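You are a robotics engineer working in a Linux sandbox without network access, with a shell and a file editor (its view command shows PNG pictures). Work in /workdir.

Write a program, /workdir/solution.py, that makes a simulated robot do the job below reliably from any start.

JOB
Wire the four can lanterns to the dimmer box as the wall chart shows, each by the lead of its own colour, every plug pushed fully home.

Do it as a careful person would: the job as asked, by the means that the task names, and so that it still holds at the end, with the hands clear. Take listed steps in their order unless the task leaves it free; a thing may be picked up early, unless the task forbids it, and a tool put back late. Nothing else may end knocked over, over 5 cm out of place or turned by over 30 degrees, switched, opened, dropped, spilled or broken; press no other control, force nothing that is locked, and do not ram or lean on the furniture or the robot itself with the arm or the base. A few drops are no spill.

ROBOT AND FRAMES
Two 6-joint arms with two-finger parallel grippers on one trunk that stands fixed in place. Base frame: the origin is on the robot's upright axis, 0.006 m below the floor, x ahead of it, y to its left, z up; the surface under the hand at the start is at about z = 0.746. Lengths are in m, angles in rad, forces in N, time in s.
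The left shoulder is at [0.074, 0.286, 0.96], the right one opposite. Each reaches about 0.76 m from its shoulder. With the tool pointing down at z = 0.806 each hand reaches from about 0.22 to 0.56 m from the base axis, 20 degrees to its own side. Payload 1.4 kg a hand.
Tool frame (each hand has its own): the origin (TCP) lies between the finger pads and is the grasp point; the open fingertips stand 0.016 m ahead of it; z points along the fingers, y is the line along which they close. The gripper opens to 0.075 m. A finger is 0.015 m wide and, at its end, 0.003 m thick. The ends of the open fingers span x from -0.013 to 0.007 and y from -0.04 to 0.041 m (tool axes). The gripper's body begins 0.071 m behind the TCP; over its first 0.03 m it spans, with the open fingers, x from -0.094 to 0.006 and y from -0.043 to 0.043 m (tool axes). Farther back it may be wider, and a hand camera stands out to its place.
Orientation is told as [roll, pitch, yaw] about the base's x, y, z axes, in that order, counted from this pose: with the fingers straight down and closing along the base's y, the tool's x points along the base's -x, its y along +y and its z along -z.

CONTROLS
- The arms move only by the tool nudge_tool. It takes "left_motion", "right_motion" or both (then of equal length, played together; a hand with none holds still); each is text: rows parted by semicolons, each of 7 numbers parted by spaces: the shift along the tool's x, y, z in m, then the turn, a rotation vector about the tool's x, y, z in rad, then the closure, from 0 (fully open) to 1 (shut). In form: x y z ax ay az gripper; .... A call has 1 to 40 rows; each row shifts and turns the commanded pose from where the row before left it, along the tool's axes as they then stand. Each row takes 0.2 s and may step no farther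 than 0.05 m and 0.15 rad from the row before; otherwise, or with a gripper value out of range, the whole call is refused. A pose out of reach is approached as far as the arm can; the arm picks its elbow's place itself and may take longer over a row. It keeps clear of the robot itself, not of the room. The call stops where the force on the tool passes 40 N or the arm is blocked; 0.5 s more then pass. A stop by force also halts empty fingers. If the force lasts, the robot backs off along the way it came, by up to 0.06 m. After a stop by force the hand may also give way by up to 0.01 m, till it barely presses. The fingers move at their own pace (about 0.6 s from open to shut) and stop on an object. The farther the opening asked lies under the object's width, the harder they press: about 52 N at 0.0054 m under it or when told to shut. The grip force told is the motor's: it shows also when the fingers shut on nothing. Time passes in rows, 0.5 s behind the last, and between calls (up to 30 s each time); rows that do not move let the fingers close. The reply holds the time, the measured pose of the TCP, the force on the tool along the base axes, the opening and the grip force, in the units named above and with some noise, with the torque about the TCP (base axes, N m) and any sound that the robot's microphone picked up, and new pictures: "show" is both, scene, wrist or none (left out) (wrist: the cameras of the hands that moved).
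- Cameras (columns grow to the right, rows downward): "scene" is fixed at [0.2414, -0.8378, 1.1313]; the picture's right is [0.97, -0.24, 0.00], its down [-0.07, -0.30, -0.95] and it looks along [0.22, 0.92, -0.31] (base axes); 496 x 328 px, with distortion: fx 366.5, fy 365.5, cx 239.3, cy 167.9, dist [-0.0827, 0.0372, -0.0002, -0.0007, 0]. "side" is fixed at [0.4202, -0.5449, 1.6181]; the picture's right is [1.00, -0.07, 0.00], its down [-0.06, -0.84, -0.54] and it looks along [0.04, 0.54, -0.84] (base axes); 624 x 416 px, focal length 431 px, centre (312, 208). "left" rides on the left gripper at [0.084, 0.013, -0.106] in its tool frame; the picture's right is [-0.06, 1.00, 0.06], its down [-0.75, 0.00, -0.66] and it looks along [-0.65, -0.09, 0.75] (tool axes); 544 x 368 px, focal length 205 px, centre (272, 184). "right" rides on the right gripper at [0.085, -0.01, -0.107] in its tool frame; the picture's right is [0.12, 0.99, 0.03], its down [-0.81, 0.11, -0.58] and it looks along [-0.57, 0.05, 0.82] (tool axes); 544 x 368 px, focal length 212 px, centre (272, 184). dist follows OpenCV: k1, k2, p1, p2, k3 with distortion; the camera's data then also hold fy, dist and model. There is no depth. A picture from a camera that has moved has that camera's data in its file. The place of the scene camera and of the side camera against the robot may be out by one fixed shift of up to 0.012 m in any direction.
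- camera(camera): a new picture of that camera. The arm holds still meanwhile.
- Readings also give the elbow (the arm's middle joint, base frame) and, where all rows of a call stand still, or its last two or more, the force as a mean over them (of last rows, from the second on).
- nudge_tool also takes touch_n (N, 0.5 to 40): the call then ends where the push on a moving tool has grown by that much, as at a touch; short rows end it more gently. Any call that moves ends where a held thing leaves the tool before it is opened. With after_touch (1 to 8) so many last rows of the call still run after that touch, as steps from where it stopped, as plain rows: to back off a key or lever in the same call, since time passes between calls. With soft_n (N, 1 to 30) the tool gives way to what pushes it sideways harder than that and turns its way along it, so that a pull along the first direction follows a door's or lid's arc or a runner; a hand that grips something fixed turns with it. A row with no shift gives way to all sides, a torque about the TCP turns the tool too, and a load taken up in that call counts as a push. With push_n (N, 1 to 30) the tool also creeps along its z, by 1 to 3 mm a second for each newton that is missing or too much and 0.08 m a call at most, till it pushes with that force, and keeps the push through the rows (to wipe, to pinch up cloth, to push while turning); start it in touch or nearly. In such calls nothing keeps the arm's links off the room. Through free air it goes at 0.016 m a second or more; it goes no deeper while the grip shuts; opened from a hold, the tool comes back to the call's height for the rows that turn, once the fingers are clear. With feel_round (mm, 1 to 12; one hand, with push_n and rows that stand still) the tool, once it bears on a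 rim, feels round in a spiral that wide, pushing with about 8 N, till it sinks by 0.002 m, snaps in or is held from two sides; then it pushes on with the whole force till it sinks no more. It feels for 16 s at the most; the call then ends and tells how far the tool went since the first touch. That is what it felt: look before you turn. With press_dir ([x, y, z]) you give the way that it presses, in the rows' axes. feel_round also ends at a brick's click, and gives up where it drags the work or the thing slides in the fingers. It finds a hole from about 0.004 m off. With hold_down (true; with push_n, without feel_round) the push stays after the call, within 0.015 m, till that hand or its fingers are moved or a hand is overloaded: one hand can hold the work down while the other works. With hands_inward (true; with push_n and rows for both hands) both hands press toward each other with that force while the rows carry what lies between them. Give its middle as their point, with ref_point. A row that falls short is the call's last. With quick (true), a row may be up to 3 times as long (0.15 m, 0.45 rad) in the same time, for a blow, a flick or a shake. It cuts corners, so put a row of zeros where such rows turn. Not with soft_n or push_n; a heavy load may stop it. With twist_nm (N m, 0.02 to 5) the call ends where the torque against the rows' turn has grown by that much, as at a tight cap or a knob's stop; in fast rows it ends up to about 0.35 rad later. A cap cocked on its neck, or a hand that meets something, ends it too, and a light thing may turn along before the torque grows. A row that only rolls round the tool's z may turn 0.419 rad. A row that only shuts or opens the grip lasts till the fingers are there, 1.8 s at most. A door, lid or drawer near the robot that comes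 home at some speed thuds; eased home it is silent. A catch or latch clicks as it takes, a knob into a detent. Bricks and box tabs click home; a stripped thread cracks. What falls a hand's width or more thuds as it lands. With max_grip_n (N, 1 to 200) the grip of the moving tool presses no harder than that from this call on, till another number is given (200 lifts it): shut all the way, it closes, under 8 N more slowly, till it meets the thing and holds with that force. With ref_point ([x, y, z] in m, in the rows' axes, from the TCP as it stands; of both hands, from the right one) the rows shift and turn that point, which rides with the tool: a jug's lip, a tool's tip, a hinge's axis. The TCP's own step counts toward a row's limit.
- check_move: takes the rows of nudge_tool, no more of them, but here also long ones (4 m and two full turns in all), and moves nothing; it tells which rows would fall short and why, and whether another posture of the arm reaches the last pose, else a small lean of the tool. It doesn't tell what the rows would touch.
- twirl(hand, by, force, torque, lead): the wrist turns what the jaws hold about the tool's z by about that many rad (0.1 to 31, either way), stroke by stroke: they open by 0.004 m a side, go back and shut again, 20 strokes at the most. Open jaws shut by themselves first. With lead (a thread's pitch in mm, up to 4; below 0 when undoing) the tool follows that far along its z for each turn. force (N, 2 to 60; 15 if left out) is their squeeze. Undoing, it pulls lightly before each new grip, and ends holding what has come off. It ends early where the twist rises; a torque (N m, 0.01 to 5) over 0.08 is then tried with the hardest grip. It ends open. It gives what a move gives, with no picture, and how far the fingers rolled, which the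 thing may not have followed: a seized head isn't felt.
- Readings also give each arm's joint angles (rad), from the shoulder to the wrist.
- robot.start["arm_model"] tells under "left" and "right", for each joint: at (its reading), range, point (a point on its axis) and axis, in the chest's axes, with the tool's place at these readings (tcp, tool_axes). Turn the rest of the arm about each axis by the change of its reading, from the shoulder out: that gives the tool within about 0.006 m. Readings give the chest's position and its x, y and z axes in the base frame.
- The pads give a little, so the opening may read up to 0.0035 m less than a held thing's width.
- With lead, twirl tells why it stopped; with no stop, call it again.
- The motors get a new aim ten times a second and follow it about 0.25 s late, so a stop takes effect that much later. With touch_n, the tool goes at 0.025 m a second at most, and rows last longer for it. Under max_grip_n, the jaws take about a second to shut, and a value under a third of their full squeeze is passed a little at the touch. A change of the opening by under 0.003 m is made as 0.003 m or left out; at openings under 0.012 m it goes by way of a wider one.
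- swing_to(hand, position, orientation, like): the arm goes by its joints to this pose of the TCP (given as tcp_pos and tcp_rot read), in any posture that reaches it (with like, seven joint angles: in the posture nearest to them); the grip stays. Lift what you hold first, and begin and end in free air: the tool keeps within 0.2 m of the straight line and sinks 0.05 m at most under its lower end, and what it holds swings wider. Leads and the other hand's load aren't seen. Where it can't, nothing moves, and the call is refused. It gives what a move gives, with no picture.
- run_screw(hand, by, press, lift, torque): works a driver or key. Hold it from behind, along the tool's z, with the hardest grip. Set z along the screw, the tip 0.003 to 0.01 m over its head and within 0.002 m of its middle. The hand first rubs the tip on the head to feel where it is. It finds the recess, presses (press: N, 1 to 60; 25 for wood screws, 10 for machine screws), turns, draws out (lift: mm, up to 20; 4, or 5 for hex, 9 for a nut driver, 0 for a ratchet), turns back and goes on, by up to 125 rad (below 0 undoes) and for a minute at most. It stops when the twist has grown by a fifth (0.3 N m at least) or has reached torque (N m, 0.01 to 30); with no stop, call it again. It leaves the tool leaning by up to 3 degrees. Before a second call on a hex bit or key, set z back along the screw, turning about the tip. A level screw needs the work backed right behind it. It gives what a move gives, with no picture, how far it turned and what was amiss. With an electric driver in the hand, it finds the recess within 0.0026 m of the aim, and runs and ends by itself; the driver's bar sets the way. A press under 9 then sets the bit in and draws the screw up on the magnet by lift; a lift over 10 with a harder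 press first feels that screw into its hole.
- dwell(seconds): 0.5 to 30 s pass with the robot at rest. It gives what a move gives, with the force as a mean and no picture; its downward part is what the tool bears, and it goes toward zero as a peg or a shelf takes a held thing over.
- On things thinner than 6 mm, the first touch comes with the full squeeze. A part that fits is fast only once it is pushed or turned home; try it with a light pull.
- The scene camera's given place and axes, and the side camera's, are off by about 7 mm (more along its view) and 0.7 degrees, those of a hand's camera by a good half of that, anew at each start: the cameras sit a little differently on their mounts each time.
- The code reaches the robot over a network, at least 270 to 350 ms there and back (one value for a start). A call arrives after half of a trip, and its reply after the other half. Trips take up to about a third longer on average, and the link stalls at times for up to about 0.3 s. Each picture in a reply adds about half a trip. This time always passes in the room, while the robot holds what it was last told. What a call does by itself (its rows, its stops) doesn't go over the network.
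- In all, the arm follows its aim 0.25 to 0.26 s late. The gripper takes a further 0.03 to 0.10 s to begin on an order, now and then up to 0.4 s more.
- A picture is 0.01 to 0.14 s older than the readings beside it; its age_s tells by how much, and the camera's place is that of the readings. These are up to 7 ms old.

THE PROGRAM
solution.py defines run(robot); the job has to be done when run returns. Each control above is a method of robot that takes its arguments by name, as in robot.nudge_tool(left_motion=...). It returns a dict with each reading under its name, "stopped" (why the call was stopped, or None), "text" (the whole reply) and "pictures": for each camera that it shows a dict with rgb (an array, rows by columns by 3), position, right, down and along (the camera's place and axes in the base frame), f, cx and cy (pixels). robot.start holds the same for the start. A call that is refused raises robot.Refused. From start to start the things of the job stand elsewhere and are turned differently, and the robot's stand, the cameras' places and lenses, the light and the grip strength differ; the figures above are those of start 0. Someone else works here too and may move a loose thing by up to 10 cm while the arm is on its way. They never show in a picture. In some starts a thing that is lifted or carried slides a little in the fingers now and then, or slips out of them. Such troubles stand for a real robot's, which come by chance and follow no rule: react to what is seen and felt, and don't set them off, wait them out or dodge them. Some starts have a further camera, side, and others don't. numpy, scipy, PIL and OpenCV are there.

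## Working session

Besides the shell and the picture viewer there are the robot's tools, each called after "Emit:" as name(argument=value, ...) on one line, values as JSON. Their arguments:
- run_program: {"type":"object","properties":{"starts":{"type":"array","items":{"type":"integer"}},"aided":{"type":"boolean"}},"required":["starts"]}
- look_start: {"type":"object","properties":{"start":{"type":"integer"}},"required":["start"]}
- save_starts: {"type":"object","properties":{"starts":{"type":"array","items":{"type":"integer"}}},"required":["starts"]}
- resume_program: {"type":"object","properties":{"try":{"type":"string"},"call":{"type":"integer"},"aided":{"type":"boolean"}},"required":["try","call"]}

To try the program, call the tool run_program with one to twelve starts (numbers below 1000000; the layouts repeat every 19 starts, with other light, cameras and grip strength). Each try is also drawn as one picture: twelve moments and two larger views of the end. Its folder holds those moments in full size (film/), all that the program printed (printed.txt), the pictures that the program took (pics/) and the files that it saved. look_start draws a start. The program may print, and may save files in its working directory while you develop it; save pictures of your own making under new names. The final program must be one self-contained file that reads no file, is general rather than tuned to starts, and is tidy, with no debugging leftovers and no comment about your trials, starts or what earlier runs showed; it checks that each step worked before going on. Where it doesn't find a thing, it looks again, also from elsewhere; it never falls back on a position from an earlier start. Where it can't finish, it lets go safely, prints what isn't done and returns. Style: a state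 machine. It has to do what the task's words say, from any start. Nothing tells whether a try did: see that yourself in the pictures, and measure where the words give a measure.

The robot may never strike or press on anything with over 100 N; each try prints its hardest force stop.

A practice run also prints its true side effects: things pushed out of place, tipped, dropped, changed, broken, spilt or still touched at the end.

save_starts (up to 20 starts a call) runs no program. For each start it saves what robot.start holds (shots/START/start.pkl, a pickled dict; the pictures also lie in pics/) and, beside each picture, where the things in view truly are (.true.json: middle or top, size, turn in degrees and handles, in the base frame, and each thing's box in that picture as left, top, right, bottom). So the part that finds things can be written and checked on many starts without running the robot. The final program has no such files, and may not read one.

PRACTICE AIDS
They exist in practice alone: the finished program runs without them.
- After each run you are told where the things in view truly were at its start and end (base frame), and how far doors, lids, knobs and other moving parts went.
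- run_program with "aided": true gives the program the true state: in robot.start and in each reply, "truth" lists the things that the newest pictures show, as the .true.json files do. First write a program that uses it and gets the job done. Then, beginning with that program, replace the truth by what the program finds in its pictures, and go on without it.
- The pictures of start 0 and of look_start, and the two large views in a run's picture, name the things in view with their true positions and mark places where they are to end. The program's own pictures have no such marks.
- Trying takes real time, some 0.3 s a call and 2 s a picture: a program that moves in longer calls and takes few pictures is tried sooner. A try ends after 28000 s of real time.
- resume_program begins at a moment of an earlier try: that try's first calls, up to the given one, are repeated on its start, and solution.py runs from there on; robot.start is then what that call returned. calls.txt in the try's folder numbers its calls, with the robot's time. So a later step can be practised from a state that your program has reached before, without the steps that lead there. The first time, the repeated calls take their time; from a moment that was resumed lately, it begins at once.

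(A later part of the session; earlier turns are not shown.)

View /workdir/view/a.png

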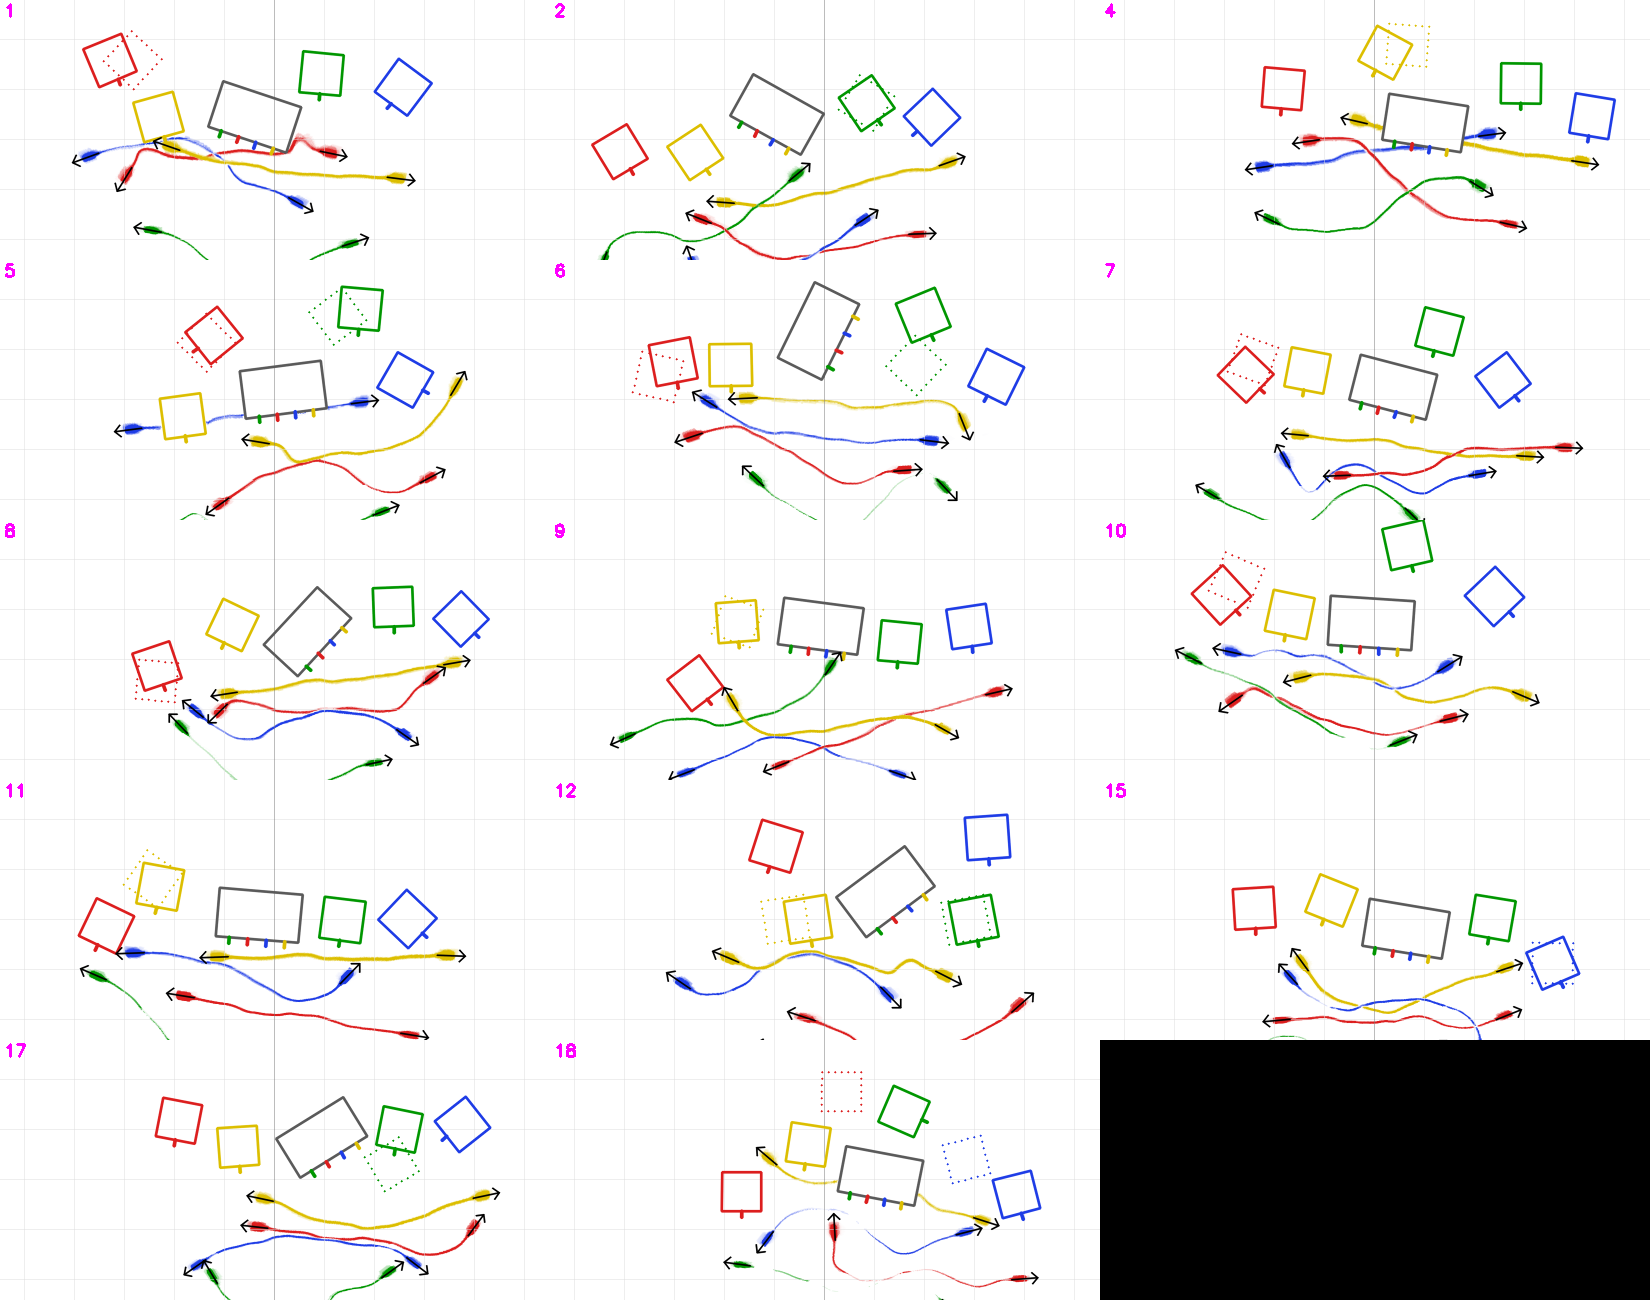

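```bash
cd /workdir && wc -l src/*.py && cat src/p0_head.py src/p1_geometry.py
```

```text
   26 src/p0_head.py
  144 src/p1_geometry.py
  241 src/p2_vision.py
  213 src/p3_things.py
  372 src/p4_scene.py
  128 src/p5_arm.py
  338 src/p6_planner.py
  248 src/p7_machine.py
 1710 total
"""Wires the four can lanterns to the dimmer box as the wall chart shows.

The hand cameras survey the table, which also calibrates the arms, and read the chart. A state machine
then takes one plug after the other by its sides, lines it up with its socket by sight and works it in
with a twisting push until it snaps home. A lantern is set aside only where the hand needs the room.

Poses are 4 x 4 matrices in the base frame. Lengths are in m, angles in rad, forces in N.
"""
import copy
import itertools
from collections import Counter, namedtuple
from dataclasses import dataclass, replace
from enum import Enum, auto

import cv2
import numpy as np
from scipy import ndimage
from scipy.spatial.transform import Rotation

COLOURS = ("red", "yellow", "green", "blue")
HANDS = ("left", "right")
X, Y, Z = np.eye(3)


class Setback(Exception):
    """A step did not work. The state machine frees the hands, looks again and plans anew."""
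# ---------------------------------------------------------------- poses and kinematics

SIDE = {"left": 1, "right": -1}
JOINT_LOW = np.array([-2.583, -1.536, 0.035, -1.536, 0.035, -2.059])
JOINT_HIGH = np.array([3.019, 2.059, 3.054, 1.536, 3.107, 2.059])
FLANGE = np.array([[0, 0, 1, 0.1663], [0, 1, 0, 0], [-1, 0, 0, -0.044], [0, 0, 0, 1]])
FINGERS_DOWN = np.diag([-1.0, 1, -1, 1])


def length(vectors):
    return np.linalg.norm(vectors, axis=-1)


def unit(vectors):
    return vectors / (length(vectors)[..., None] + 1e-12)


def wrap(angle):
    return (angle + np.pi) % (2 * np.pi) - np.pi


def shift(by):
    pose = np.tile(np.eye(4), np.shape(by)[:-1] + (1, 1))
    pose[..., :3, 3] = by
    return pose


def turn(axis, angle):
    i, j = {"x": (1, 2), "y": (2, 0), "z": (0, 1)}[axis]
    pose = np.tile(np.eye(4), np.shape(angle) + (1, 1))
    pose[..., i, i] = pose[..., j, j] = np.cos(angle)
    pose[..., j, i] = np.sin(angle)
    pose[..., i, j] = -pose[..., j, i]
    return pose


def spin(vector, about=(0, 0, 0)):
    """A turn by a rotation vector round a point."""
    pose = np.eye(4)
    pose[:3, :3] = Rotation.from_rotvec(vector).as_matrix()
    return shift(about) @ pose @ shift(np.negative(about))


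def rotation_of(pose):
    return Rotation.from_matrix(pose[..., :3, :3]).as_rotvec()


def place_of(pose):
    return pose[..., :3, 3]


def heading_of(pose):
    return np.arctan2(pose[..., 1, 0], pose[..., 0, 0])


def level(place, heading):
    return shift(place) @ turn("z", heading)


def apply(pose, points):
    """Points given in a pose's axes, told in the axes that the pose is given in."""
    turned = np.asarray(points) @ np.swapaxes(pose[..., :3, :3], -1, -2)
    return turned + (place_of(pose)[..., None, :] if np.ndim(points) > 1 else place_of(pose))


def tool_pose(place, heading, lean, roll=0.0):
    """The tool with its fingers leaning forward from straight down, rolled about its heading."""
    return level(place, heading) @ turn("x", roll) @ turn("y", -lean) @ FINGERS_DOWN


def chain(hand, q):
    """The tool's pose, and a point on each joint's axis with the direction of that axis."""
    s = -SIDE[hand]
    joints = (((0.06, -0.3 * s, 0.96), "z", s, 0), ((0.02, 0, 0), "y", 1, 0),
              ((0, 0, 0.264), "y", 1, np.pi / 2), ((0.245, 0, 0.06), "y", 1, 0),
              ((0.074, 0, 0), "z", -s, np.pi / 2), ((0, 0, 0), "x", s, 0))
    pose, points, axes = np.eye(4), [], []
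    for i, (link, axis, sign, zero) in enumerate(joints):
        pose = pose @ shift(link) @ turn(axis, sign * (q[..., i] - zero))
        points.append(place_of(pose))
        axes.append(sign * pose[..., :3, "xyz".index(axis)])
    return pose @ FLANGE, np.stack(points, -2), np.stack(axes, -2)


def forward(hand, q):
    return chain(hand, q)[0]


def inverse(hand, pose):
    """The joint angles for a tool pose; NaN where it is too far."""
    s = -SIDE[hand]
    wrist = pose @ np.linalg.inv(FLANGE)
    x, y, z = np.moveaxis(place_of(wrist) - (0.06, -0.3 * s, 0.96), -1, 0)
    swing = np.arctan2(y, x)
    m = turn("z", -swing) @ wrist
    yaw = np.arcsin(np.clip(m[..., 1, 0], -1, 1))
    pitch = np.arctan2(-m[..., 2, 0], m[..., 0, 0])
    roll = np.arctan2(-m[..., 1, 2], m[..., 1, 1])
    out, up = np.hypot(x, y) - 0.02 - 0.074 * np.cos(pitch), z + 0.074 * np.sin(pitch)
    upper, fore = 0.264, np.hypot(0.245, 0.06)
    cosine = (out ** 2 + up ** 2 - upper ** 2 - fore ** 2) / (2 * upper * fore)
    bend = np.arccos(np.where(abs(cosine) < 1, cosine, np.nan))
    shoulder = np.arctan2(out, up) - np.arctan2(fore * np.sin(bend), upper + fore * cosine)
    elbow = bend + np.arctan2(0.06, 0.245)
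    return np.stack([s * swing, shoulder, elbow, pitch - shoulder - elbow + np.pi / 2,
                     np.pi / 2 - s * yaw, s * roll], -1)


def slack_of(q):
    """How far the joints are from their ends and the elbow from being stretched straight."""
    ends = np.minimum(q - JOINT_LOW, JOINT_HIGH - q).min(-1)
    return np.nan_to_num(np.minimum(ends, q[..., 2] - 0.45), nan=-1.0)


def jacobian(hand, q, point):
    """How a point that rides with the tool shifts and turns with each joint."""
    _, pivots, axes = chain(hand, q)
    return np.concatenate([np.cross(axes, np.asarray(point)[..., None, :] - pivots), axes], -1)


def gripper_hulls(opening):
    """Points on the two fingers, the gripper's body and its motors, in the tool's axes."""
    depth = np.array([0.016, 0.006, -0.005, -0.017, -0.029, -0.04, -0.053, -0.066])
    knots = [-0.066, -0.04, -0.005, 0.016]
    front = np.interp(depth, knots, [-0.088, -0.058, -0.03, -0.011])
    thick = np.interp(depth, knots, [0.027, 0.02, 0.008, 0.003])
    finger = np.array([(x, opening / 2 + y, z) for z, edge, wide in zip(depth, front, thick)
                       for x in np.linspace(edge, 0.005, 2 + int(-edge / 0.022))
                       for y in ((0, wide) if x in (edge, 0.005) else (wide,))])
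    body = [(x, y, z) for x in np.linspace(-0.094, 0.006, 5) for y in np.linspace(-0.045, 0.045, 5)
            for z in (-0.071, -0.1) if abs(y) > 0.04 or abs(x + 0.044) > 0.04]
    motors = [(-0.044 + r * np.cos(a), r * np.sin(a), z) for a in np.arange(8) * np.pi / 4
              for r, z in ((0.032, -0.1), (0.032, -0.125), (0.042, -0.155), (0.042, -0.19))]
    return [finger, finger * (1, -1, 1), np.array(body), np.array(motors)]


def arm_hulls(hand, q, opening, mount):
    """Points on each part of the gripper, on the camera and its stalk, and on the forearm."""
    tool, pivots, _ = chain(hand, q)
    camera = apply(mount, list(itertools.product((-0.014, 0.014), (-0.014, 0.014), (-0.032, -0.004))))
    stalk = np.linspace(camera.mean(0), (-0.02, 0, -0.135), 7)
    bone = np.linspace(pivots[..., 2, :], pivots[..., 3, :], 4, axis=-2)
    forearm = np.concatenate([bone + 0.045 * way for way in (X, Y, Z, -X, -Y, -Z)], -2)
    return [apply(tool, hull) for hull in (*gripper_hulls(opening), np.vstack([camera, stalk]))] + [forearm]
```

```bash
cd /workdir && cat src/p3_things.py
```

```text
# ---------------------------------------------------------------- the things on the table


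@dataclass
class Sighting:
    """Points of a thing, each seen to lie on the line through a pixel across a normal."""
    view: View
    thing: object
    points: np.ndarray
    pixels: np.ndarray
    normals: np.ndarray
    noise: float
    missed: int = 0  # how many more should have been seen

    @classmethod
    def of_points(cls, view, thing, points, pixels, noise, missed=0):
        return cls(view, thing, np.repeat(np.reshape(points, (-1, 3)), 2, 0),
                   np.repeat(np.reshape(pixels, (-1, 2)), 2, 0), np.tile(np.eye(2), (len(points), 1)), noise, 2 * missed)

    def errors(self):
        seen = self.view.project(apply(self.thing.frame, self.points))
        return np.nan_to_num(((self.pixels - seen) * self.normals).sum(1))


def agreement(sightings, thing):
    """How many of the thing's points were seen where its model has them, and how many were looked for."""
    own = [s for s in sightings if s.thing is thing]
    return sum((abs(s.errors()) < 1.8).sum() for s in own), sum(len(s.points) + s.missed for s in own)


def block_edges(half):
    """Points along the edges of a block, and for each the normals of the two faces that meet there."""
    points, normals = [], []
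    for k, i, j in itertools.product(range(3), (-1, 1), (-1, 1)):
        along, first, second = np.roll(np.eye(3), -k, 0) * [[1], [i], [j]]
        for part in (-0.7, -0.25, 0.25, 0.7):
            points.append((along * part + first + second) * half)
            normals.append((first, second))
    return np.array(points), np.array(normals)


class Thing:
    """A rigid thing. Its x is the way that a plug is pushed in, its z is up; sizes are those at scale 1."""

    SOLIDS = ()  # upright prisms: half depth, half width, radius added all round, bottom, top
    REST = 0.0  # the height of its origin over the table
    GIVE = (0.0007, 0.008)  # how far its height and its tilt may differ from lying flat
    WIDTHS = (0, 0)  # between what openings the fingers stop on it

    def __init__(self, colour, pose, scale):
        self.colour, self.pose, self.scale = colour, pose, scale
        self.known = None  # its pose as earlier pictures had it
        self.rest, self.up = self.REST * scale, Z
        self.pinned = set()  # the colours of the leads that it stands on

    @property
    def place(self):
        return place_of(self.pose)

    @property
    def heading(self):
        return heading_of(self.pose)

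    @property
    def frame(self):
        return self.pose @ np.diag([self.scale] * 3 + [1])

    @property
    def whereabouts(self):
        return self.colour, *np.round(self.place[:2] / 0.04)

    def footprint(self, margin=0.0):
        """Points all round its foot, in its own axes."""
        depth, width = np.multiply(self.SOLIDS[0][:2], self.scale) + margin
        corners = [(depth * i, width * j, 0) for i, j in ((1, 1), (1, -1), (-1, -1), (-1, 1), (1, 1))]
        return np.vstack([np.linspace(a, b, 6, endpoint=False) for a, b in itertools.pairwise(corners)])

    def socket(self, number):
        return self.pose @ shift(self.marks(number)[0].middle * self.scale)

    def hulls(self):
        round_about = np.exp(1j * (np.arange(16) + 0.5) * np.pi / 8)
        return [apply(self.frame, [(np.sign(a.real) * dx + r * a.real, np.sign(a.imag) * dy + r * a.imag, z)
                                   for a in round_about for z in (bottom, top)])
                for dx, dy, r, bottom, top in self.SOLIDS]

    def distance(self, points):
        local = apply(np.linalg.inv(self.frame), points)
        x, y, z = abs(local[..., 0]), abs(local[..., 1]), local[..., 2]
        least = np.inf
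        for dx, dy, r, _, top in self.SOLIDS:
            least = np.minimum(least, corner_distance(corner_distance(x - dx, y - dy) - r, z - top))
        return least * self.scale

    def doubt(self, table):
        """The shift and turn to where it would be expected without pictures, and how sure each of them is."""
        known, (slide, swing) = (self.pose, (0.02, 0.2)) if self.known is None else (self.known, (0.004, 0.04))
        sink, tilt = self.GIVE
        return ([*(place_of(known) - self.place)[:2], table + self.rest - self.place[2],
                 *np.cross(self.pose[:3, 2], self.up)[:2], wrap(heading_of(known) - self.heading)],
                [slide, slide, sink, tilt, tilt, swing])

    def mark_sightings(self, view, marks, reach, hidden):
        points, pixels, missed = [], [], 0
        covered = widen(hidden, 4)
        for mark in marks:
            pixel, likeness = view.find_mark(mark, self.frame, reach, hidden)
            middle, normal = apply(self.frame, mark.middle), self.pose[:3, :3] @ np.cross(mark.across, mark.up)
            if likeness > 0.72:
                points.append(mark.middle)
                pixels.append(pixel)
            elif unit(view.eye - middle) @ normal > max(0.45, 1.6 * length(view.eye - middle)):
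                missed += view.inside(view.project(middle), 20) and sample(covered, view.project(middle[None]))[0] == 0
        return [Sighting.of_points(view, self, points, pixels, 0.3, missed)]

    def edge_sightings(self, view, points, outward, reach, hidden, dark=False):
        world = apply(self.frame, points)
        start, normals = view.project(world), view.edge_normals(world, outward @ self.pose[:3, :3].T)
        sought = view.inside(start) & (sample(hidden, start) < 0.5)
        if not sought.any():
            return []
        span = np.clip(reach * view.focal / view.depth(world).mean(), 3, 30)
        found, pixels = (view.find_dark_edges(start, normals, span) if dark
                         else view.find_colour_edges(self.colour, start, normals, span))
        sought &= ~found | (sample(hidden, pixels + 2 * normals) < 0.5) & view.inside(pixels)
        found &= sought
        missed = 0 if dark else (sought & ~found).sum()
        return [Sighting(view, self, points[found], pixels[found], normals[found], 0.6, missed)]

    def outline(self, view, half, rounding, middle=0):
        """Points on the outline of a block with rounded edges, and the way outward at each."""
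        points, normals = block_edges(half - rounding)
        facing = np.einsum("ijk,ik->ij", normals, apply(np.linalg.inv(self.frame), view.eye) - middle - points)
        outward, seen = unit(np.einsum("ij,ijk->ik", abs(facing[:, ::-1]), normals)), facing.prod(1) < 0
        return (middle + points + outward * rounding)[seen], outward[seen]


def corner_distance(a, b):
    """The signed distance from a corner, given those from its two faces."""
    return np.where((a > 0) & (b > 0), np.sqrt(a * a + b * b), np.maximum(a, b))


class Can(Thing):
    """A lantern as long as it is not known which way it faces."""

    RADIUS, HEIGHT, PAINT = 0.0306, 0.167, (0.0632, 0.1637)
    SOLIDS = ((0.041, 0.041, 0, 0, 0.061), (0, 0, 0.0315, 0.061, HEIGHT))

    def sightings(self, view, reach, hidden):
        x, y, _ = apply(np.linalg.inv(self.frame), view.eye)
        edge = np.arccos(min(0.99, self.RADIUS / np.hypot(x, y)))
        low, high = self.PAINT
        spots = [(side * edge, z, 0) for side in (-1, 1) for z in np.linspace(low + 0.01, high - 0.01, 7)]
        spots += [(a * edge, z, up) for z, up in ((low, -1), (high, 1)) for a in np.linspace(-0.6, 0.6, 5)]
        angle, height, up = np.array(spots).T[..., None]
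        radial = np.cos(angle + np.arctan2(y, x)) * X + np.sin(angle + np.arctan2(y, x)) * Y
        return self.edge_sightings(view, radial * self.RADIUS + height * Z, np.where(up, up * Z, radial), reach, hidden)


class Lantern(Can):
    BASE, WEIGHT = np.array([0.041, 0.041, 0.029]), 10.5
    WIDTHS = (0.05, 0.068)
    RING = Mark(np.array([-0.041, 0, 0.0385]), -Y, Z, 0.016,
                lambda u, v: 0.5 + 0.5 * (disc(0.0118, u, v) - disc(0.0063, u, v) - disc(0.003, u, v)))

    def marks(self, _):
        return [self.RING]

    def sightings(self, view, reach, hidden):
        points, outward = self.outline(view, self.BASE, 0.002, 0.032 * Z)
        upper, covered = points[:, 2] > 0.015, hidden | widen(view.coloured | view.cover(self.hulls()[1:]), 2)
        return (super().sightings(view, reach, hidden)
                + self.edge_sightings(view, points[upper], outward[upper], reach, covered, dark=True)
                + self.mark_sightings(view, [self.RING], reach, hidden | widen(view.coloured, 1)))


class Box(Thing):
    HEIGHT, PITCH = 0.077, 0.03655
    SOLIDS = ((0.048, 0.082, 0, 0, HEIGHT),)
    GIVE = (0.0015, 0.02)

    def marks(self, number):
        """An outlet's hole, the digit over it and the digit on the top."""
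        y = (2.5 - number) * self.PITCH
        return [Mark(np.array([-0.048, y, 0.0383]), -Y, Z, 0.008, lambda u, v: 1 - disc(0.003, u, v)),
                Mark(np.array([-0.048, y, 0.0614]), -Y, Z, 0.012,
                     lambda u, v: digit_print(number, u / 0.0196, v / 0.0196)),
                Mark(np.array([-0.0289, y, self.HEIGHT]), -Y, X, 0.0155,
                     lambda u, v: digit_print(number, u / 0.0238, v / 0.0238))]

    def sightings(self, view, reach, hidden):
        marks = [mark for number in STROKES for mark in self.marks(number)]
        return self.mark_sightings(view, marks, reach, hidden | widen(view.coloured, 1))


class Plug(Thing):
    HALF, ROUNDING = np.array([0.0128, 0.0059, 0.0059]), 0.0012
    TIP, TAIL, PIN = 0.0228, 0.0228, 0.009
    SOLIDS = ((TAIL, 0.006, 0, -0.006, 0.006),)
    REST = 0.006
    GIVE = (0.0008, 0.05)
    WIDTHS = (0.008, 0.0135)

    def sightings(self, view, reach, hidden):
        return self.edge_sightings(view, *self.outline(view, self.HALF, self.ROUNDING), reach, hidden)


class Piece(Thing):
    """A short piece of a lead. Its origin is as high as a plug's, so that the same grips fit."""

    SOLIDS = ((0.01, 0.002, 0, -0.006, 0),)
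    REST = Plug.REST
    WIDTHS = (0.0006, 0.006)
```

```bash
cd /workdir && cat src/p4_scene.py
```

```text
# ---------------------------------------------------------------- the scene, as the pictures tell it


class Plan:
    """A grid over the table top, seen from above."""

    LOW, HIGH = np.array([0.1, -0.62]), np.array([0.78, 0.62])

    def __init__(self, cell):
        self.cell = cell
        self.spots = np.moveaxis(np.mgrid[self.LOW[0]:self.HIGH[0]:cell, self.LOW[1]:self.HIGH[1]:cell, 0:1], 0, -1)[:, :, 0]

    def read(self, grid, points):
        return sample(grid, ((points[..., :2] - self.LOW) / self.cell)[..., ::-1])

    def blend(self, views, images, hiddens, height):
        """The images laid on a level plane, each counting the more the nearer and steeper it looks."""
        spots, total, weights = (self.spots + height * Z).astype(np.float32), 0, 1e-6
        for view, image, hidden in zip(views, images, hiddens):
            pixels = view.project(spots)
            weight = sample(~hidden, pixels) * (0.1 * max(view.eye[2] - height, 0) / length(spots - view.eye) ** 3) ** 1.5
            total, weights = total + sample(image, pixels) * weight[..., None], weights + weight[..., None]
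        return total / weights


Socket = namedtuple("Socket", "colour on_box")
SOCKETS = [Socket(colour, on_box) for colour in COLOURS for on_box in (False, True)]


class Scene:
    """Where everything is, and how each arm's readings differ from the truth."""

    def __init__(self, table):
        self.table, self.scale, self.chart = table, 1.0, {}
        self.seated = {}  # the sockets that hold their plugs, and how each plug is rolled
        self.shallow = {}  # those whose plugs are not home, and by how much
        self.offsets = {hand: np.zeros(6) for hand in HANDS}
        self.skews = {hand: np.zeros(3) for hand in HANDS}
        self.mounts, self.lanterns, self.box, self.plugs = {}, {}, None, []
        self.plan, self.leads = Plan(0.001), {}

    @property
    def standing(self):
        return [*self.lanterns.values(), *([self.box] if self.box else [])]

    @property
    def pending(self):
        return [socket for socket in SOCKETS if socket not in self.seated]

    def holder(self, socket):
        return self.box if socket.on_box else self.lanterns[socket.colour]

    def socket_pose(self, socket):
        return self.holder(socket).socket(self.chart[socket.colour])

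    def plug_in(self, socket):
        """The plug as it sits in this socket when it is home."""
        pose = self.socket_pose(socket) @ shift((Plug.PIN - Plug.TIP) * self.scale * X)
        plug = Plug(socket.colour, pose @ turn("x", self.seated.get(socket, 0)), self.scale)
        plug.known, plug.rest, plug.up = pose, plug.place[2] - self.table, plug.pose[:3, 2]
        return plug

    def obstacles(self, without=None):
        """Everything on the table, but for one thing or the plug in one socket."""
        seated = [self.plug_in(one) for one in self.seated if one != without and self.holder(one) is not without]
        return [thing for thing in self.standing + self.plugs + seated if thing is not without]

    def with_lantern(self, colour, pose):
        """The scene as it would be with a lantern elsewhere, or without it."""
        other = copy.copy(self)
        other.lanterns = {key: one for key, one in self.lanterns.items() if key != colour}
        if pose is not None:
            other.lanterns[colour] = Lantern(colour, pose, self.scale)
        return other

    def span(self, colour):
        """How far a lead must reach from socket to socket, passing in front of what stands between them."""
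        ends = np.array([apply(self.socket_pose(Socket(colour, end)), -0.05 * X)[:2] for end in (False, True)])
        right, left = ends[np.argsort(ends[:, 1])]
        feet = np.vstack([apply(one.pose, one.footprint(0.004))[:, :2] for one in self.standing])
        front = np.interp(feet[:, 1], (right[1], left[1]), (right[0], left[0]), -1, -1)
        hull = cv2.convexHull(np.float32([*ends, *feet[feet[:, 0] < front]]))
        return cv2.arcLength(hull, True) - length(left - right)

    def other_end(self, plug):
        """Where the other end of a plug's lead is."""
        ends = [one.place for one in self.obstacles(plug) if isinstance(one, Plug) and one.colour == plug.colour]
        return max(ends, key=lambda end: length(end - plug.place), default=apply(plug.pose, -0.2 * X))

    def loose_ends(self):
        """The loose plugs, and for each lead that lacks one the piece farthest from its other end."""
        ends = list(self.plugs)
        for colour, grid in self.leads.items():
            spots = self.plan.spots[grid > 0.35] + (self.table + Piece.REST) * Z
            found = [one.place for one in self.obstacles() if isinstance(one, Plug) and one.colour == colour]
            if len(found) < 2 and len(spots):
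                ends.append(Piece(colour, shift(spots[length(spots - [*found, spots[0]][0]).argmax()]), self.scale))
        return ends

    def lead_pieces(self, end):
        """Straight pieces of a lead that lie on the table, ever farther from one of its ends."""
        grid = cv2.GaussianBlur(self.leads[end.colour], (0, 0), 1.5)
        slope_x, slope_y = np.gradient(grid)
        across = ndimage.gaussian_filter((slope_x + 1j * slope_y) ** 2, 4)
        spots = self.plan.spots + (self.table + Piece.REST) * Z
        clear = (grid > 0.25) & (length(spots - self.other_end(end)) > 0.12)
        for far in np.arange(0.045, 0.22, 0.015):
            score = grid * abs(across) * clear * (abs(length(spots - end.place) - far) < 0.004)
            best = np.unravel_index(score.argmax(), score.shape)
            if score[best] > 0:
                yield Piece(end.colour, level(spots[best], (np.angle(across[best]) + np.pi) / 2), self.scale)

    def set_camera(self, view):
        view.mount = spin(self.skews[view.hand], 0.014 * Z) @ self.mounts[view.hand]
        view.tool, view.pivots, view.axes = chain(view.hand, view.joints + self.offsets[view.hand] + view.play)
        view.pose = view.tool @ view.mount
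        return view

    def hidden(self, view, thing=None):
        """The pixels in which the thing, or else the table, is covered by the hand or by what stands."""
        nearer = self.standing
        if isinstance(thing, Plug):
            sight = np.linspace(view.eye, thing.place, 60)[:-3]
            nearer = [other for other in nearer if other.distance(sight).min() < 0.01]
        elif thing:
            far = length(thing.place - view.eye)
            nearer = [other for other in nearer if other is not thing and length(other.place - view.eye) < far]
        return view.robot_mask() | widen(view.cover(hull for other in nearer for hull in other.hulls()), 1)

    def adjust(self, sightings, calibrate=False, play=0.004, rounds=4):
        """Fits the things, and if asked the arms, the table and the scale too, to the sightings."""
        views, things = [list(dict.fromkeys(part)) for part in zip(*[(s.view, s.thing) for s in sightings])]
        blocks, size = {}, 0
        for key, count in [(key, 6) for key in views + things] + [(hand, 9) for hand in HANDS] + [("room", 2)]:
            blocks[key], size = slice(size, size + count), size + count
        free = size if calibrate else size - 20
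        for _ in range(rounds):
            rows, errors = [], []

            def expect(key, error, noise):
                rows.append(np.zeros((len(error), size)))
                rows[-1][:, blocks[key]] = np.diag(1 / np.broadcast_to(noise, len(error)))
                errors.append(np.divide(error, noise))

            for s in sightings:
                world, error = apply(s.thing.frame, s.points), s.errors()
                depth, across = s.view.depth(world)[:, None], s.normals @ s.view.pose[:3, :2].T
                aside = (across * (world - s.view.eye)).sum(1, keepdims=True)
                pull = s.view.focal / depth * (across - aside / depth * s.view.pose[:3, 2])
                joints = -np.einsum("ijk,ik->ij", np.cross(s.view.axes, world[:, None] - s.view.pivots), pull)
                skew = -np.cross(world - apply(s.view.tool, 0.014 * Z), pull) @ s.view.tool[:3, :3]
                row = np.zeros((len(error), size))
                row[:, blocks[s.thing]] = np.hstack([pull, np.cross(world - s.thing.place, pull)])
                row[:, blocks[s.view]] = joints
                row[:, blocks[s.view.hand]] = np.hstack([joints, skew])
                row[:, -1] = (pull * (world - s.thing.place)).sum(1)
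                weight = 1 / np.hypot(s.noise, error / 2)
                rows.append(row * weight[:, None])
                errors.append(error * weight)
            for thing in things:
                expect(thing, *thing.doubt(self.table))
                rows[-1][2, -2] = -1 / thing.GIVE[0]
            for view in views:
                expect(view, -view.play, play)
            for hand in HANDS:
                expect(hand, -np.r_[self.offsets[hand], self.skews[hand]], np.repeat([0.015, 0.035, 0.006], 3))
            expect("room", [0, 1 - self.scale], [0.01, 0.03])

            step = np.zeros(size)
            matrix = np.vstack(rows)[:, :free]
            step[:free] = np.linalg.solve(matrix.T @ matrix, matrix.T @ np.concatenate(errors))
            self.table, self.scale = self.table + step[-2], self.scale + step[-1]
            for hand in HANDS:
                self.offsets[hand] += step[blocks[hand]][:6]
                self.skews[hand] += step[blocks[hand]][6:]
            for thing in things:
                move = step[blocks[thing]]
                thing.pose, thing.scale = shift(move[:3]) @ spin(move[3:], thing.place) @ thing.pose, self.scale
            for view in views:
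                view.play += step[blocks[view]]
                self.set_camera(view)

    def refine(self, views, things, reaches, **options):
        """Looks for the things' edges and marks ever more narrowly, fits them, and tells what was seen."""
        for reach in reaches:
            sightings = [s for view in views for thing in things
                         for s in thing.sightings(view, reach, self.hidden(view, thing))]
            if not sightings:
                break
            self.adjust(sightings, **options)
        return sightings

    def spot_lantern(self, colour, views):
        """Puts the lantern where the most views show a can of its colour, and gives these sightings."""
        middle = np.mean(Lantern.PAINT) * Z
        spots = [(view, place - 0.024 * unit((view.eye - place) * (1, 1, 0)), pixel, area) for view in views
                 for place, pixel, area in view.blobs(view.masks[colour], self.table + middle[2], 0.012)
                 if 0.0016 < area < 0.01 and (Plan.LOW < place[:2]).all() and (place[:2] < Plan.HIGH).all()]
        if not spots:
            return []
        groups = [[other for other in spots if length(other[1] - spot[1]) < 0.07] for spot in spots]
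        group = max(groups, key=lambda some: sum(spot[3] for spot in some))
        place = np.average([spot[1] for spot in group], 0, [spot[3] ** 3 for spot in group]) - middle
        lantern = self.lanterns[colour] = Can(colour, shift(place), self.scale)
        return [Sighting.of_points(view, lantern, [middle + 0.024 * unit((view.eye - place) * (1, 1, 0))], [pixel], 2.5)
                for view, _, pixel, _ in group]

    def face_lantern(self, lantern, views):
        """Turns the lantern's model till its base's edges and its socket's ring agree with the views."""
        headings = np.radians(np.arange(-180, 180, 2.0))
        frames = level(lantern.place, headings) @ np.diag([self.scale] * 3 + [1])
        points, normals = block_edges(np.array([0.04, 0.04, 0.0285]))
        edges = apply(frames, points + 0.0315 * Z)
        alongs = np.cross(normals[:, 0], normals[:, 1]) @ frames[:, :3, :3].transpose(0, 2, 1)
        circle = np.array([(0, np.cos(a), np.sin(a)) for a in np.arange(12) * np.pi / 6])
        rings = apply(frames, Lantern.RING.middle + np.vstack([circle * r for r in (0.002, 0.009, 0.0165)]))
        ring_score, edge_score, edge_count = 0.02 * np.cos(headings), np.zeros(180), np.full(180, 10.0)
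        for view in views:
            clear = ~(self.hidden(view, lantern) | widen(view.coloured, 2) | view.cover(lantern.hulls()[1:]))
            light = np.log(view.grey + 10)
            pixels = view.project(rings)
            hole, ring, face = sample(light, pixels).reshape(-1, 3, 12).transpose(1, 0, 2)
            contrast = np.minimum(np.percentile(ring - face, 30, axis=1), 2 * (ring - hole).mean(1))
            facing = -(unit(view.eye - rings[:, 0]) * frames[:, :3, 0]).sum(1)
            ring_score += (sample(clear, pixels).mean(1) > 0.85) * (facing - 0.25).clip(0) * (contrast - 0.08).clip(-0.08)
            pixels = view.project(edges)
            across = unit(view.project(edges + alongs * 0.001) - pixels)[..., ::-1] * (1.5, -1.5)
            eyes = apply(np.linalg.inv(frames), view.eye)[:, None] - points - 0.0315 * Z
            seen = (np.einsum("jkl,ijl->ijk", normals, eyes).max(2) > 0) & (sample(clear, pixels) > 0.9) & view.inside(pixels)
            edge_score += (seen * abs(sample(light, pixels + across) - sample(light, pixels - across)).clip(0, 0.3)).sum(1)
            edge_count += seen.sum(1)
        edge_score /= edge_count
        heading = headings[np.argmax(ring_score + edge_score / (edge_score.max() + 1e-6))]
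        self.lanterns[lantern.colour] = Lantern(lantern.colour, level(lantern.place, heading), self.scale)

    def spot_box(self, views):
        """Finds the box by the row of digits on its top."""
        plan = Plan(0.002)
        ink = [1 - view.grey / (ndimage.grey_closing(view.grey, 9) + 1) for view in views]
        hiddens = [view.robot_mask() | widen(view.coloured, 3) for view in views]
        picture = plan.blend(views, [np.dstack([one, one]) for one in ink], hiddens, self.table + Box.HEIGHT * self.scale)
        picture = picture[..., 0].astype(np.float32)
        spots, best = (plan.spots[:81, :81] - plan.spots[40, 40]) / self.scale, 0.5
        shade = np.prod([digit_print(n, ((2.5 - n) * Box.PITCH - spots[..., 1]) / 0.0238, spots[..., 0] / 0.0238)
                         for n in STROKES], 0)
        strip = (abs(spots[..., 0]) < 0.02) & (abs(spots[..., 1]) < 0.075)
        print_ = ndimage.gaussian_filter(1 - shade, 0.8)
        print_ = unit(((print_ - print_[strip].mean()) * strip).ravel()).reshape(strip.shape)
        for heading in np.radians(np.arange(-180, 180, 3)):
            pixels = (apply(turn("z", -heading), spots * self.scale) / plan.cell + 40)[..., 1::-1]
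            turned, flat = sample(print_, pixels), sample(strip, pixels)
            match, mean, power = (cv2.filter2D(image, -1, kernel) for image, kernel in
                                  ((picture, turned), (picture, flat), (picture ** 2, flat)))
            likeness = match / np.sqrt((power - mean ** 2 / flat.sum()).clip(0) + 0.5)
            if likeness.max() > best:
                best, place = likeness.max(), plan.spots.reshape(-1, 3)[likeness.argmax()] + self.table * Z
                self.box = Box("box", level(place, heading) @ shift(0.0289 * self.scale * X), self.scale)

    def spot_plugs(self, views):
        """Maps the leads and finds the plugs that lie on the table."""
        images = [np.dstack([view.masks[colour] for colour in COLOURS]) for view in views]
        coloured = [one.hulls()[-1] for one in (*self.lanterns.values(), *map(self.plug_in, self.seated))]
        hiddens = [self.hidden(view) | widen(view.cover(coloured), 4) for view in views]
        maps = self.plan.blend(views, images, hiddens, self.table + 0.005)
        inner = [(x, y, 0) for x in np.linspace(-0.01, 0.01, 5) for y in (-0.0035, 0, 0.0035)]
        outer = [(x, y, 0) for x in np.linspace(-0.022, 0.014, 7) for y in (-0.011, 0.011)]
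        tail = np.outer(np.linspace(-0.018, -0.03, 5), X)
        tries = level(np.array(list(itertools.product(*[np.arange(-3, 4) * 0.0015] * 2, [0])))[:, None],
                      np.radians(np.arange(0, 360, 6))).reshape(-1, 4, 4)
        self.plugs = []
        for colour, grid in zip(COLOURS, np.moveaxis(maps, 2, 0)):
            self.leads[colour] = grid = np.ascontiguousarray(grid, np.float32)
            mass, found = cv2.GaussianBlur(grid, (0, 0), 6), []
            for place in self.plan.spots[(mass > 0.42) & (mass == ndimage.maximum_filter(mass, 25))]:
                poses = shift(place + (self.table + Plug.REST) * Z) @ tries
                body, beside, behind, ahead = (self.plan.read(grid, apply(poses, part)).mean(1)
                                               for part in (inner, outer, tail, -tail))
                scores = body - 0.6 * beside + 0.3 * (behind - ahead)
                found.append((scores.max(), Plug(colour, poses[scores.argmax()], self.scale)))
            found.sort(key=lambda one: -one[0])
            loose = sum(socket.colour == colour for socket in self.pending)
            self.plugs += [plug for score, plug in found[:loose] if score > 0.7]

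    def survey(self, views):
        """Calibrates the arms and finds everything from scratch. Tells whether all that stands was found."""
        for view in views:
            self.set_camera(view)
        for _ in range(2):
            sightings = [self.spot_lantern(colour, views) for colour in COLOURS]
            if not all(sightings):
                return False
            self.adjust(sum(sightings, []), calibrate=True, rounds=8)
        self.refine(views, self.lanterns.values(), (0.012, 0.006), calibrate=True)
        self.spot_box(views)
        if not self.box:
            return False
        for lantern in self.lanterns.values():
            self.face_lantern(lantern, views)
        self.refine(views, self.standing, (0.006,), calibrate=True)
        self.spot_plugs(views)
        self.refine(views, self.standing + self.plugs, (0.006, 0.004), calibrate=True)
        return True

    def update(self, views):
        """Follows what stands on the table in new views. Gives the things that had to be found anew."""
        for thing in self.standing:
            thing.known = thing.pose
        moved = self.misplaced(views)
        for view in views if moved else ():
            view.play[:] = 0
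            self.set_camera(view)
        for thing in moved:
            thing.pose = thing.known
            if thing is self.box:
                self.spot_box(views)
            elif self.spot_lantern(thing.colour, views):
                lantern = self.lanterns[thing.colour]
                self.refine(views, [lantern], (0.012, 0.006))
                self.face_lantern(lantern, views)
        if moved:
            self.misplaced(views)
        return moved

    def misplaced(self, views):
        sightings = self.refine(views, self.standing, (0.01, 0.004))
        counts = {thing: agreement(sightings, thing) for thing in self.standing}
        return [thing for thing, (seen, sought) in counts.items() if sought >= 6 and seen < 0.45 * sought]

    def gaps(self, views):
        """How far the plug in each socket stands out from home; infinite where it is gone."""
        plugs = {socket: self.plug_in(socket) for socket in self.seated}
        sightings = self.refine(views, [*self.standing, *plugs.values()], (0.007, 0.003)) if plugs else []
        gaps = {}
        for socket, plug in plugs.items():
            seen, sought = agreement(sightings, plug)
            gone = sought > 12 and seen < 0.3 * sought
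            gaps[socket] = np.inf if gone else -apply(np.linalg.inv(self.plug_in(socket).pose), plug.place)[0]
        return gaps

    def held_plug(self, view, colour, expected):
        """How much higher and more pitched than expected the held plug is; None if it is not there."""
        frame = view.tool @ expected
        eye = apply(np.linalg.inv(frame), view.eye)
        heights = np.arange(-0.03, 0.03, 0.0002)
        rises, pitches = np.mgrid[-0.008:0.008:0.0002, -0.4:0.4:0.01]
        poses = shift(rises[..., None] * Z) @ turn("y", pitches)
        corners = apply(poses, list(itertools.product((-1, 1), [0], (-1, 1))) * Plug.HALF * self.scale) - eye
        outline = eye[2] - eye[0] * corners[..., 2] / corners[..., 0]
        score = -0.4 * np.log1p((pitches / 0.05) ** 2) - 0.2 * np.log1p((rises / 0.002) ** 2)
        can = view.cover(self.lanterns[colour].hulls()[1:])
        for side, edge, half, share in ((1, outline.max(-1), 0.003, 50), (-1, outline.min(-1), 0.005, 75)):
            columns = np.linspace(-half, half, 11) + side * Plug.HALF[0] * eye[1] / abs(eye[0])
            pixels = view.project(apply(frame, heights[:, None, None] * Z + columns[:, None] * Y))
            light = np.log(sample(view.image, pixels) + 12)
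            tinge = np.tanh(sample(view.tinge(colour), pixels).clip(0) / 0.15)
            sharp = length(np.roll(light, 2, 0) - np.roll(light, -2, 0))
            ending = np.roll(tinge, 9 * side, 0) - np.roll(tinge, -9 * side, 0)
            evidence = sharp / (ndimage.maximum_filter(sharp, (13, 1)) + 0.06) * (0.8 + 1.2 * ending) * (1 - sample(can, pixels))
            score += np.interp(edge, heights, np.percentile(evidence, share, axis=1))
        best = np.unravel_index(score.argmax(), score.shape)
        back = apply(frame @ poses[best], list(itertools.product([-0.012], (-0.003, 0, 0.003), (-0.003, 0, 0.003))))
        return (rises[best], pitches[best]) if sample(view.masks[colour], view.project(back)).mean() > 0.4 else None

    def socket_seen(self, view, socket, before):
        """The shift of a socket's mouth from where its holder's model has it; the one before if it is covered."""
        holder, pose = self.holder(socket), self.socket_pose(socket)
        mark = holder.marks(self.chart[socket.colour])[0]
        pixel, likeness = view.find_mark(mark, holder.frame, 0.003, self.hidden(view, holder) | widen(view.coloured, 1))
        if likeness < 0.72:
            return before
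        ray = view.rays(pixel)
        return view.eye + ray * ((place_of(pose) - view.eye) @ pose[:3, 0]) / (ray @ pose[:3, 0]) - place_of(pose)
```

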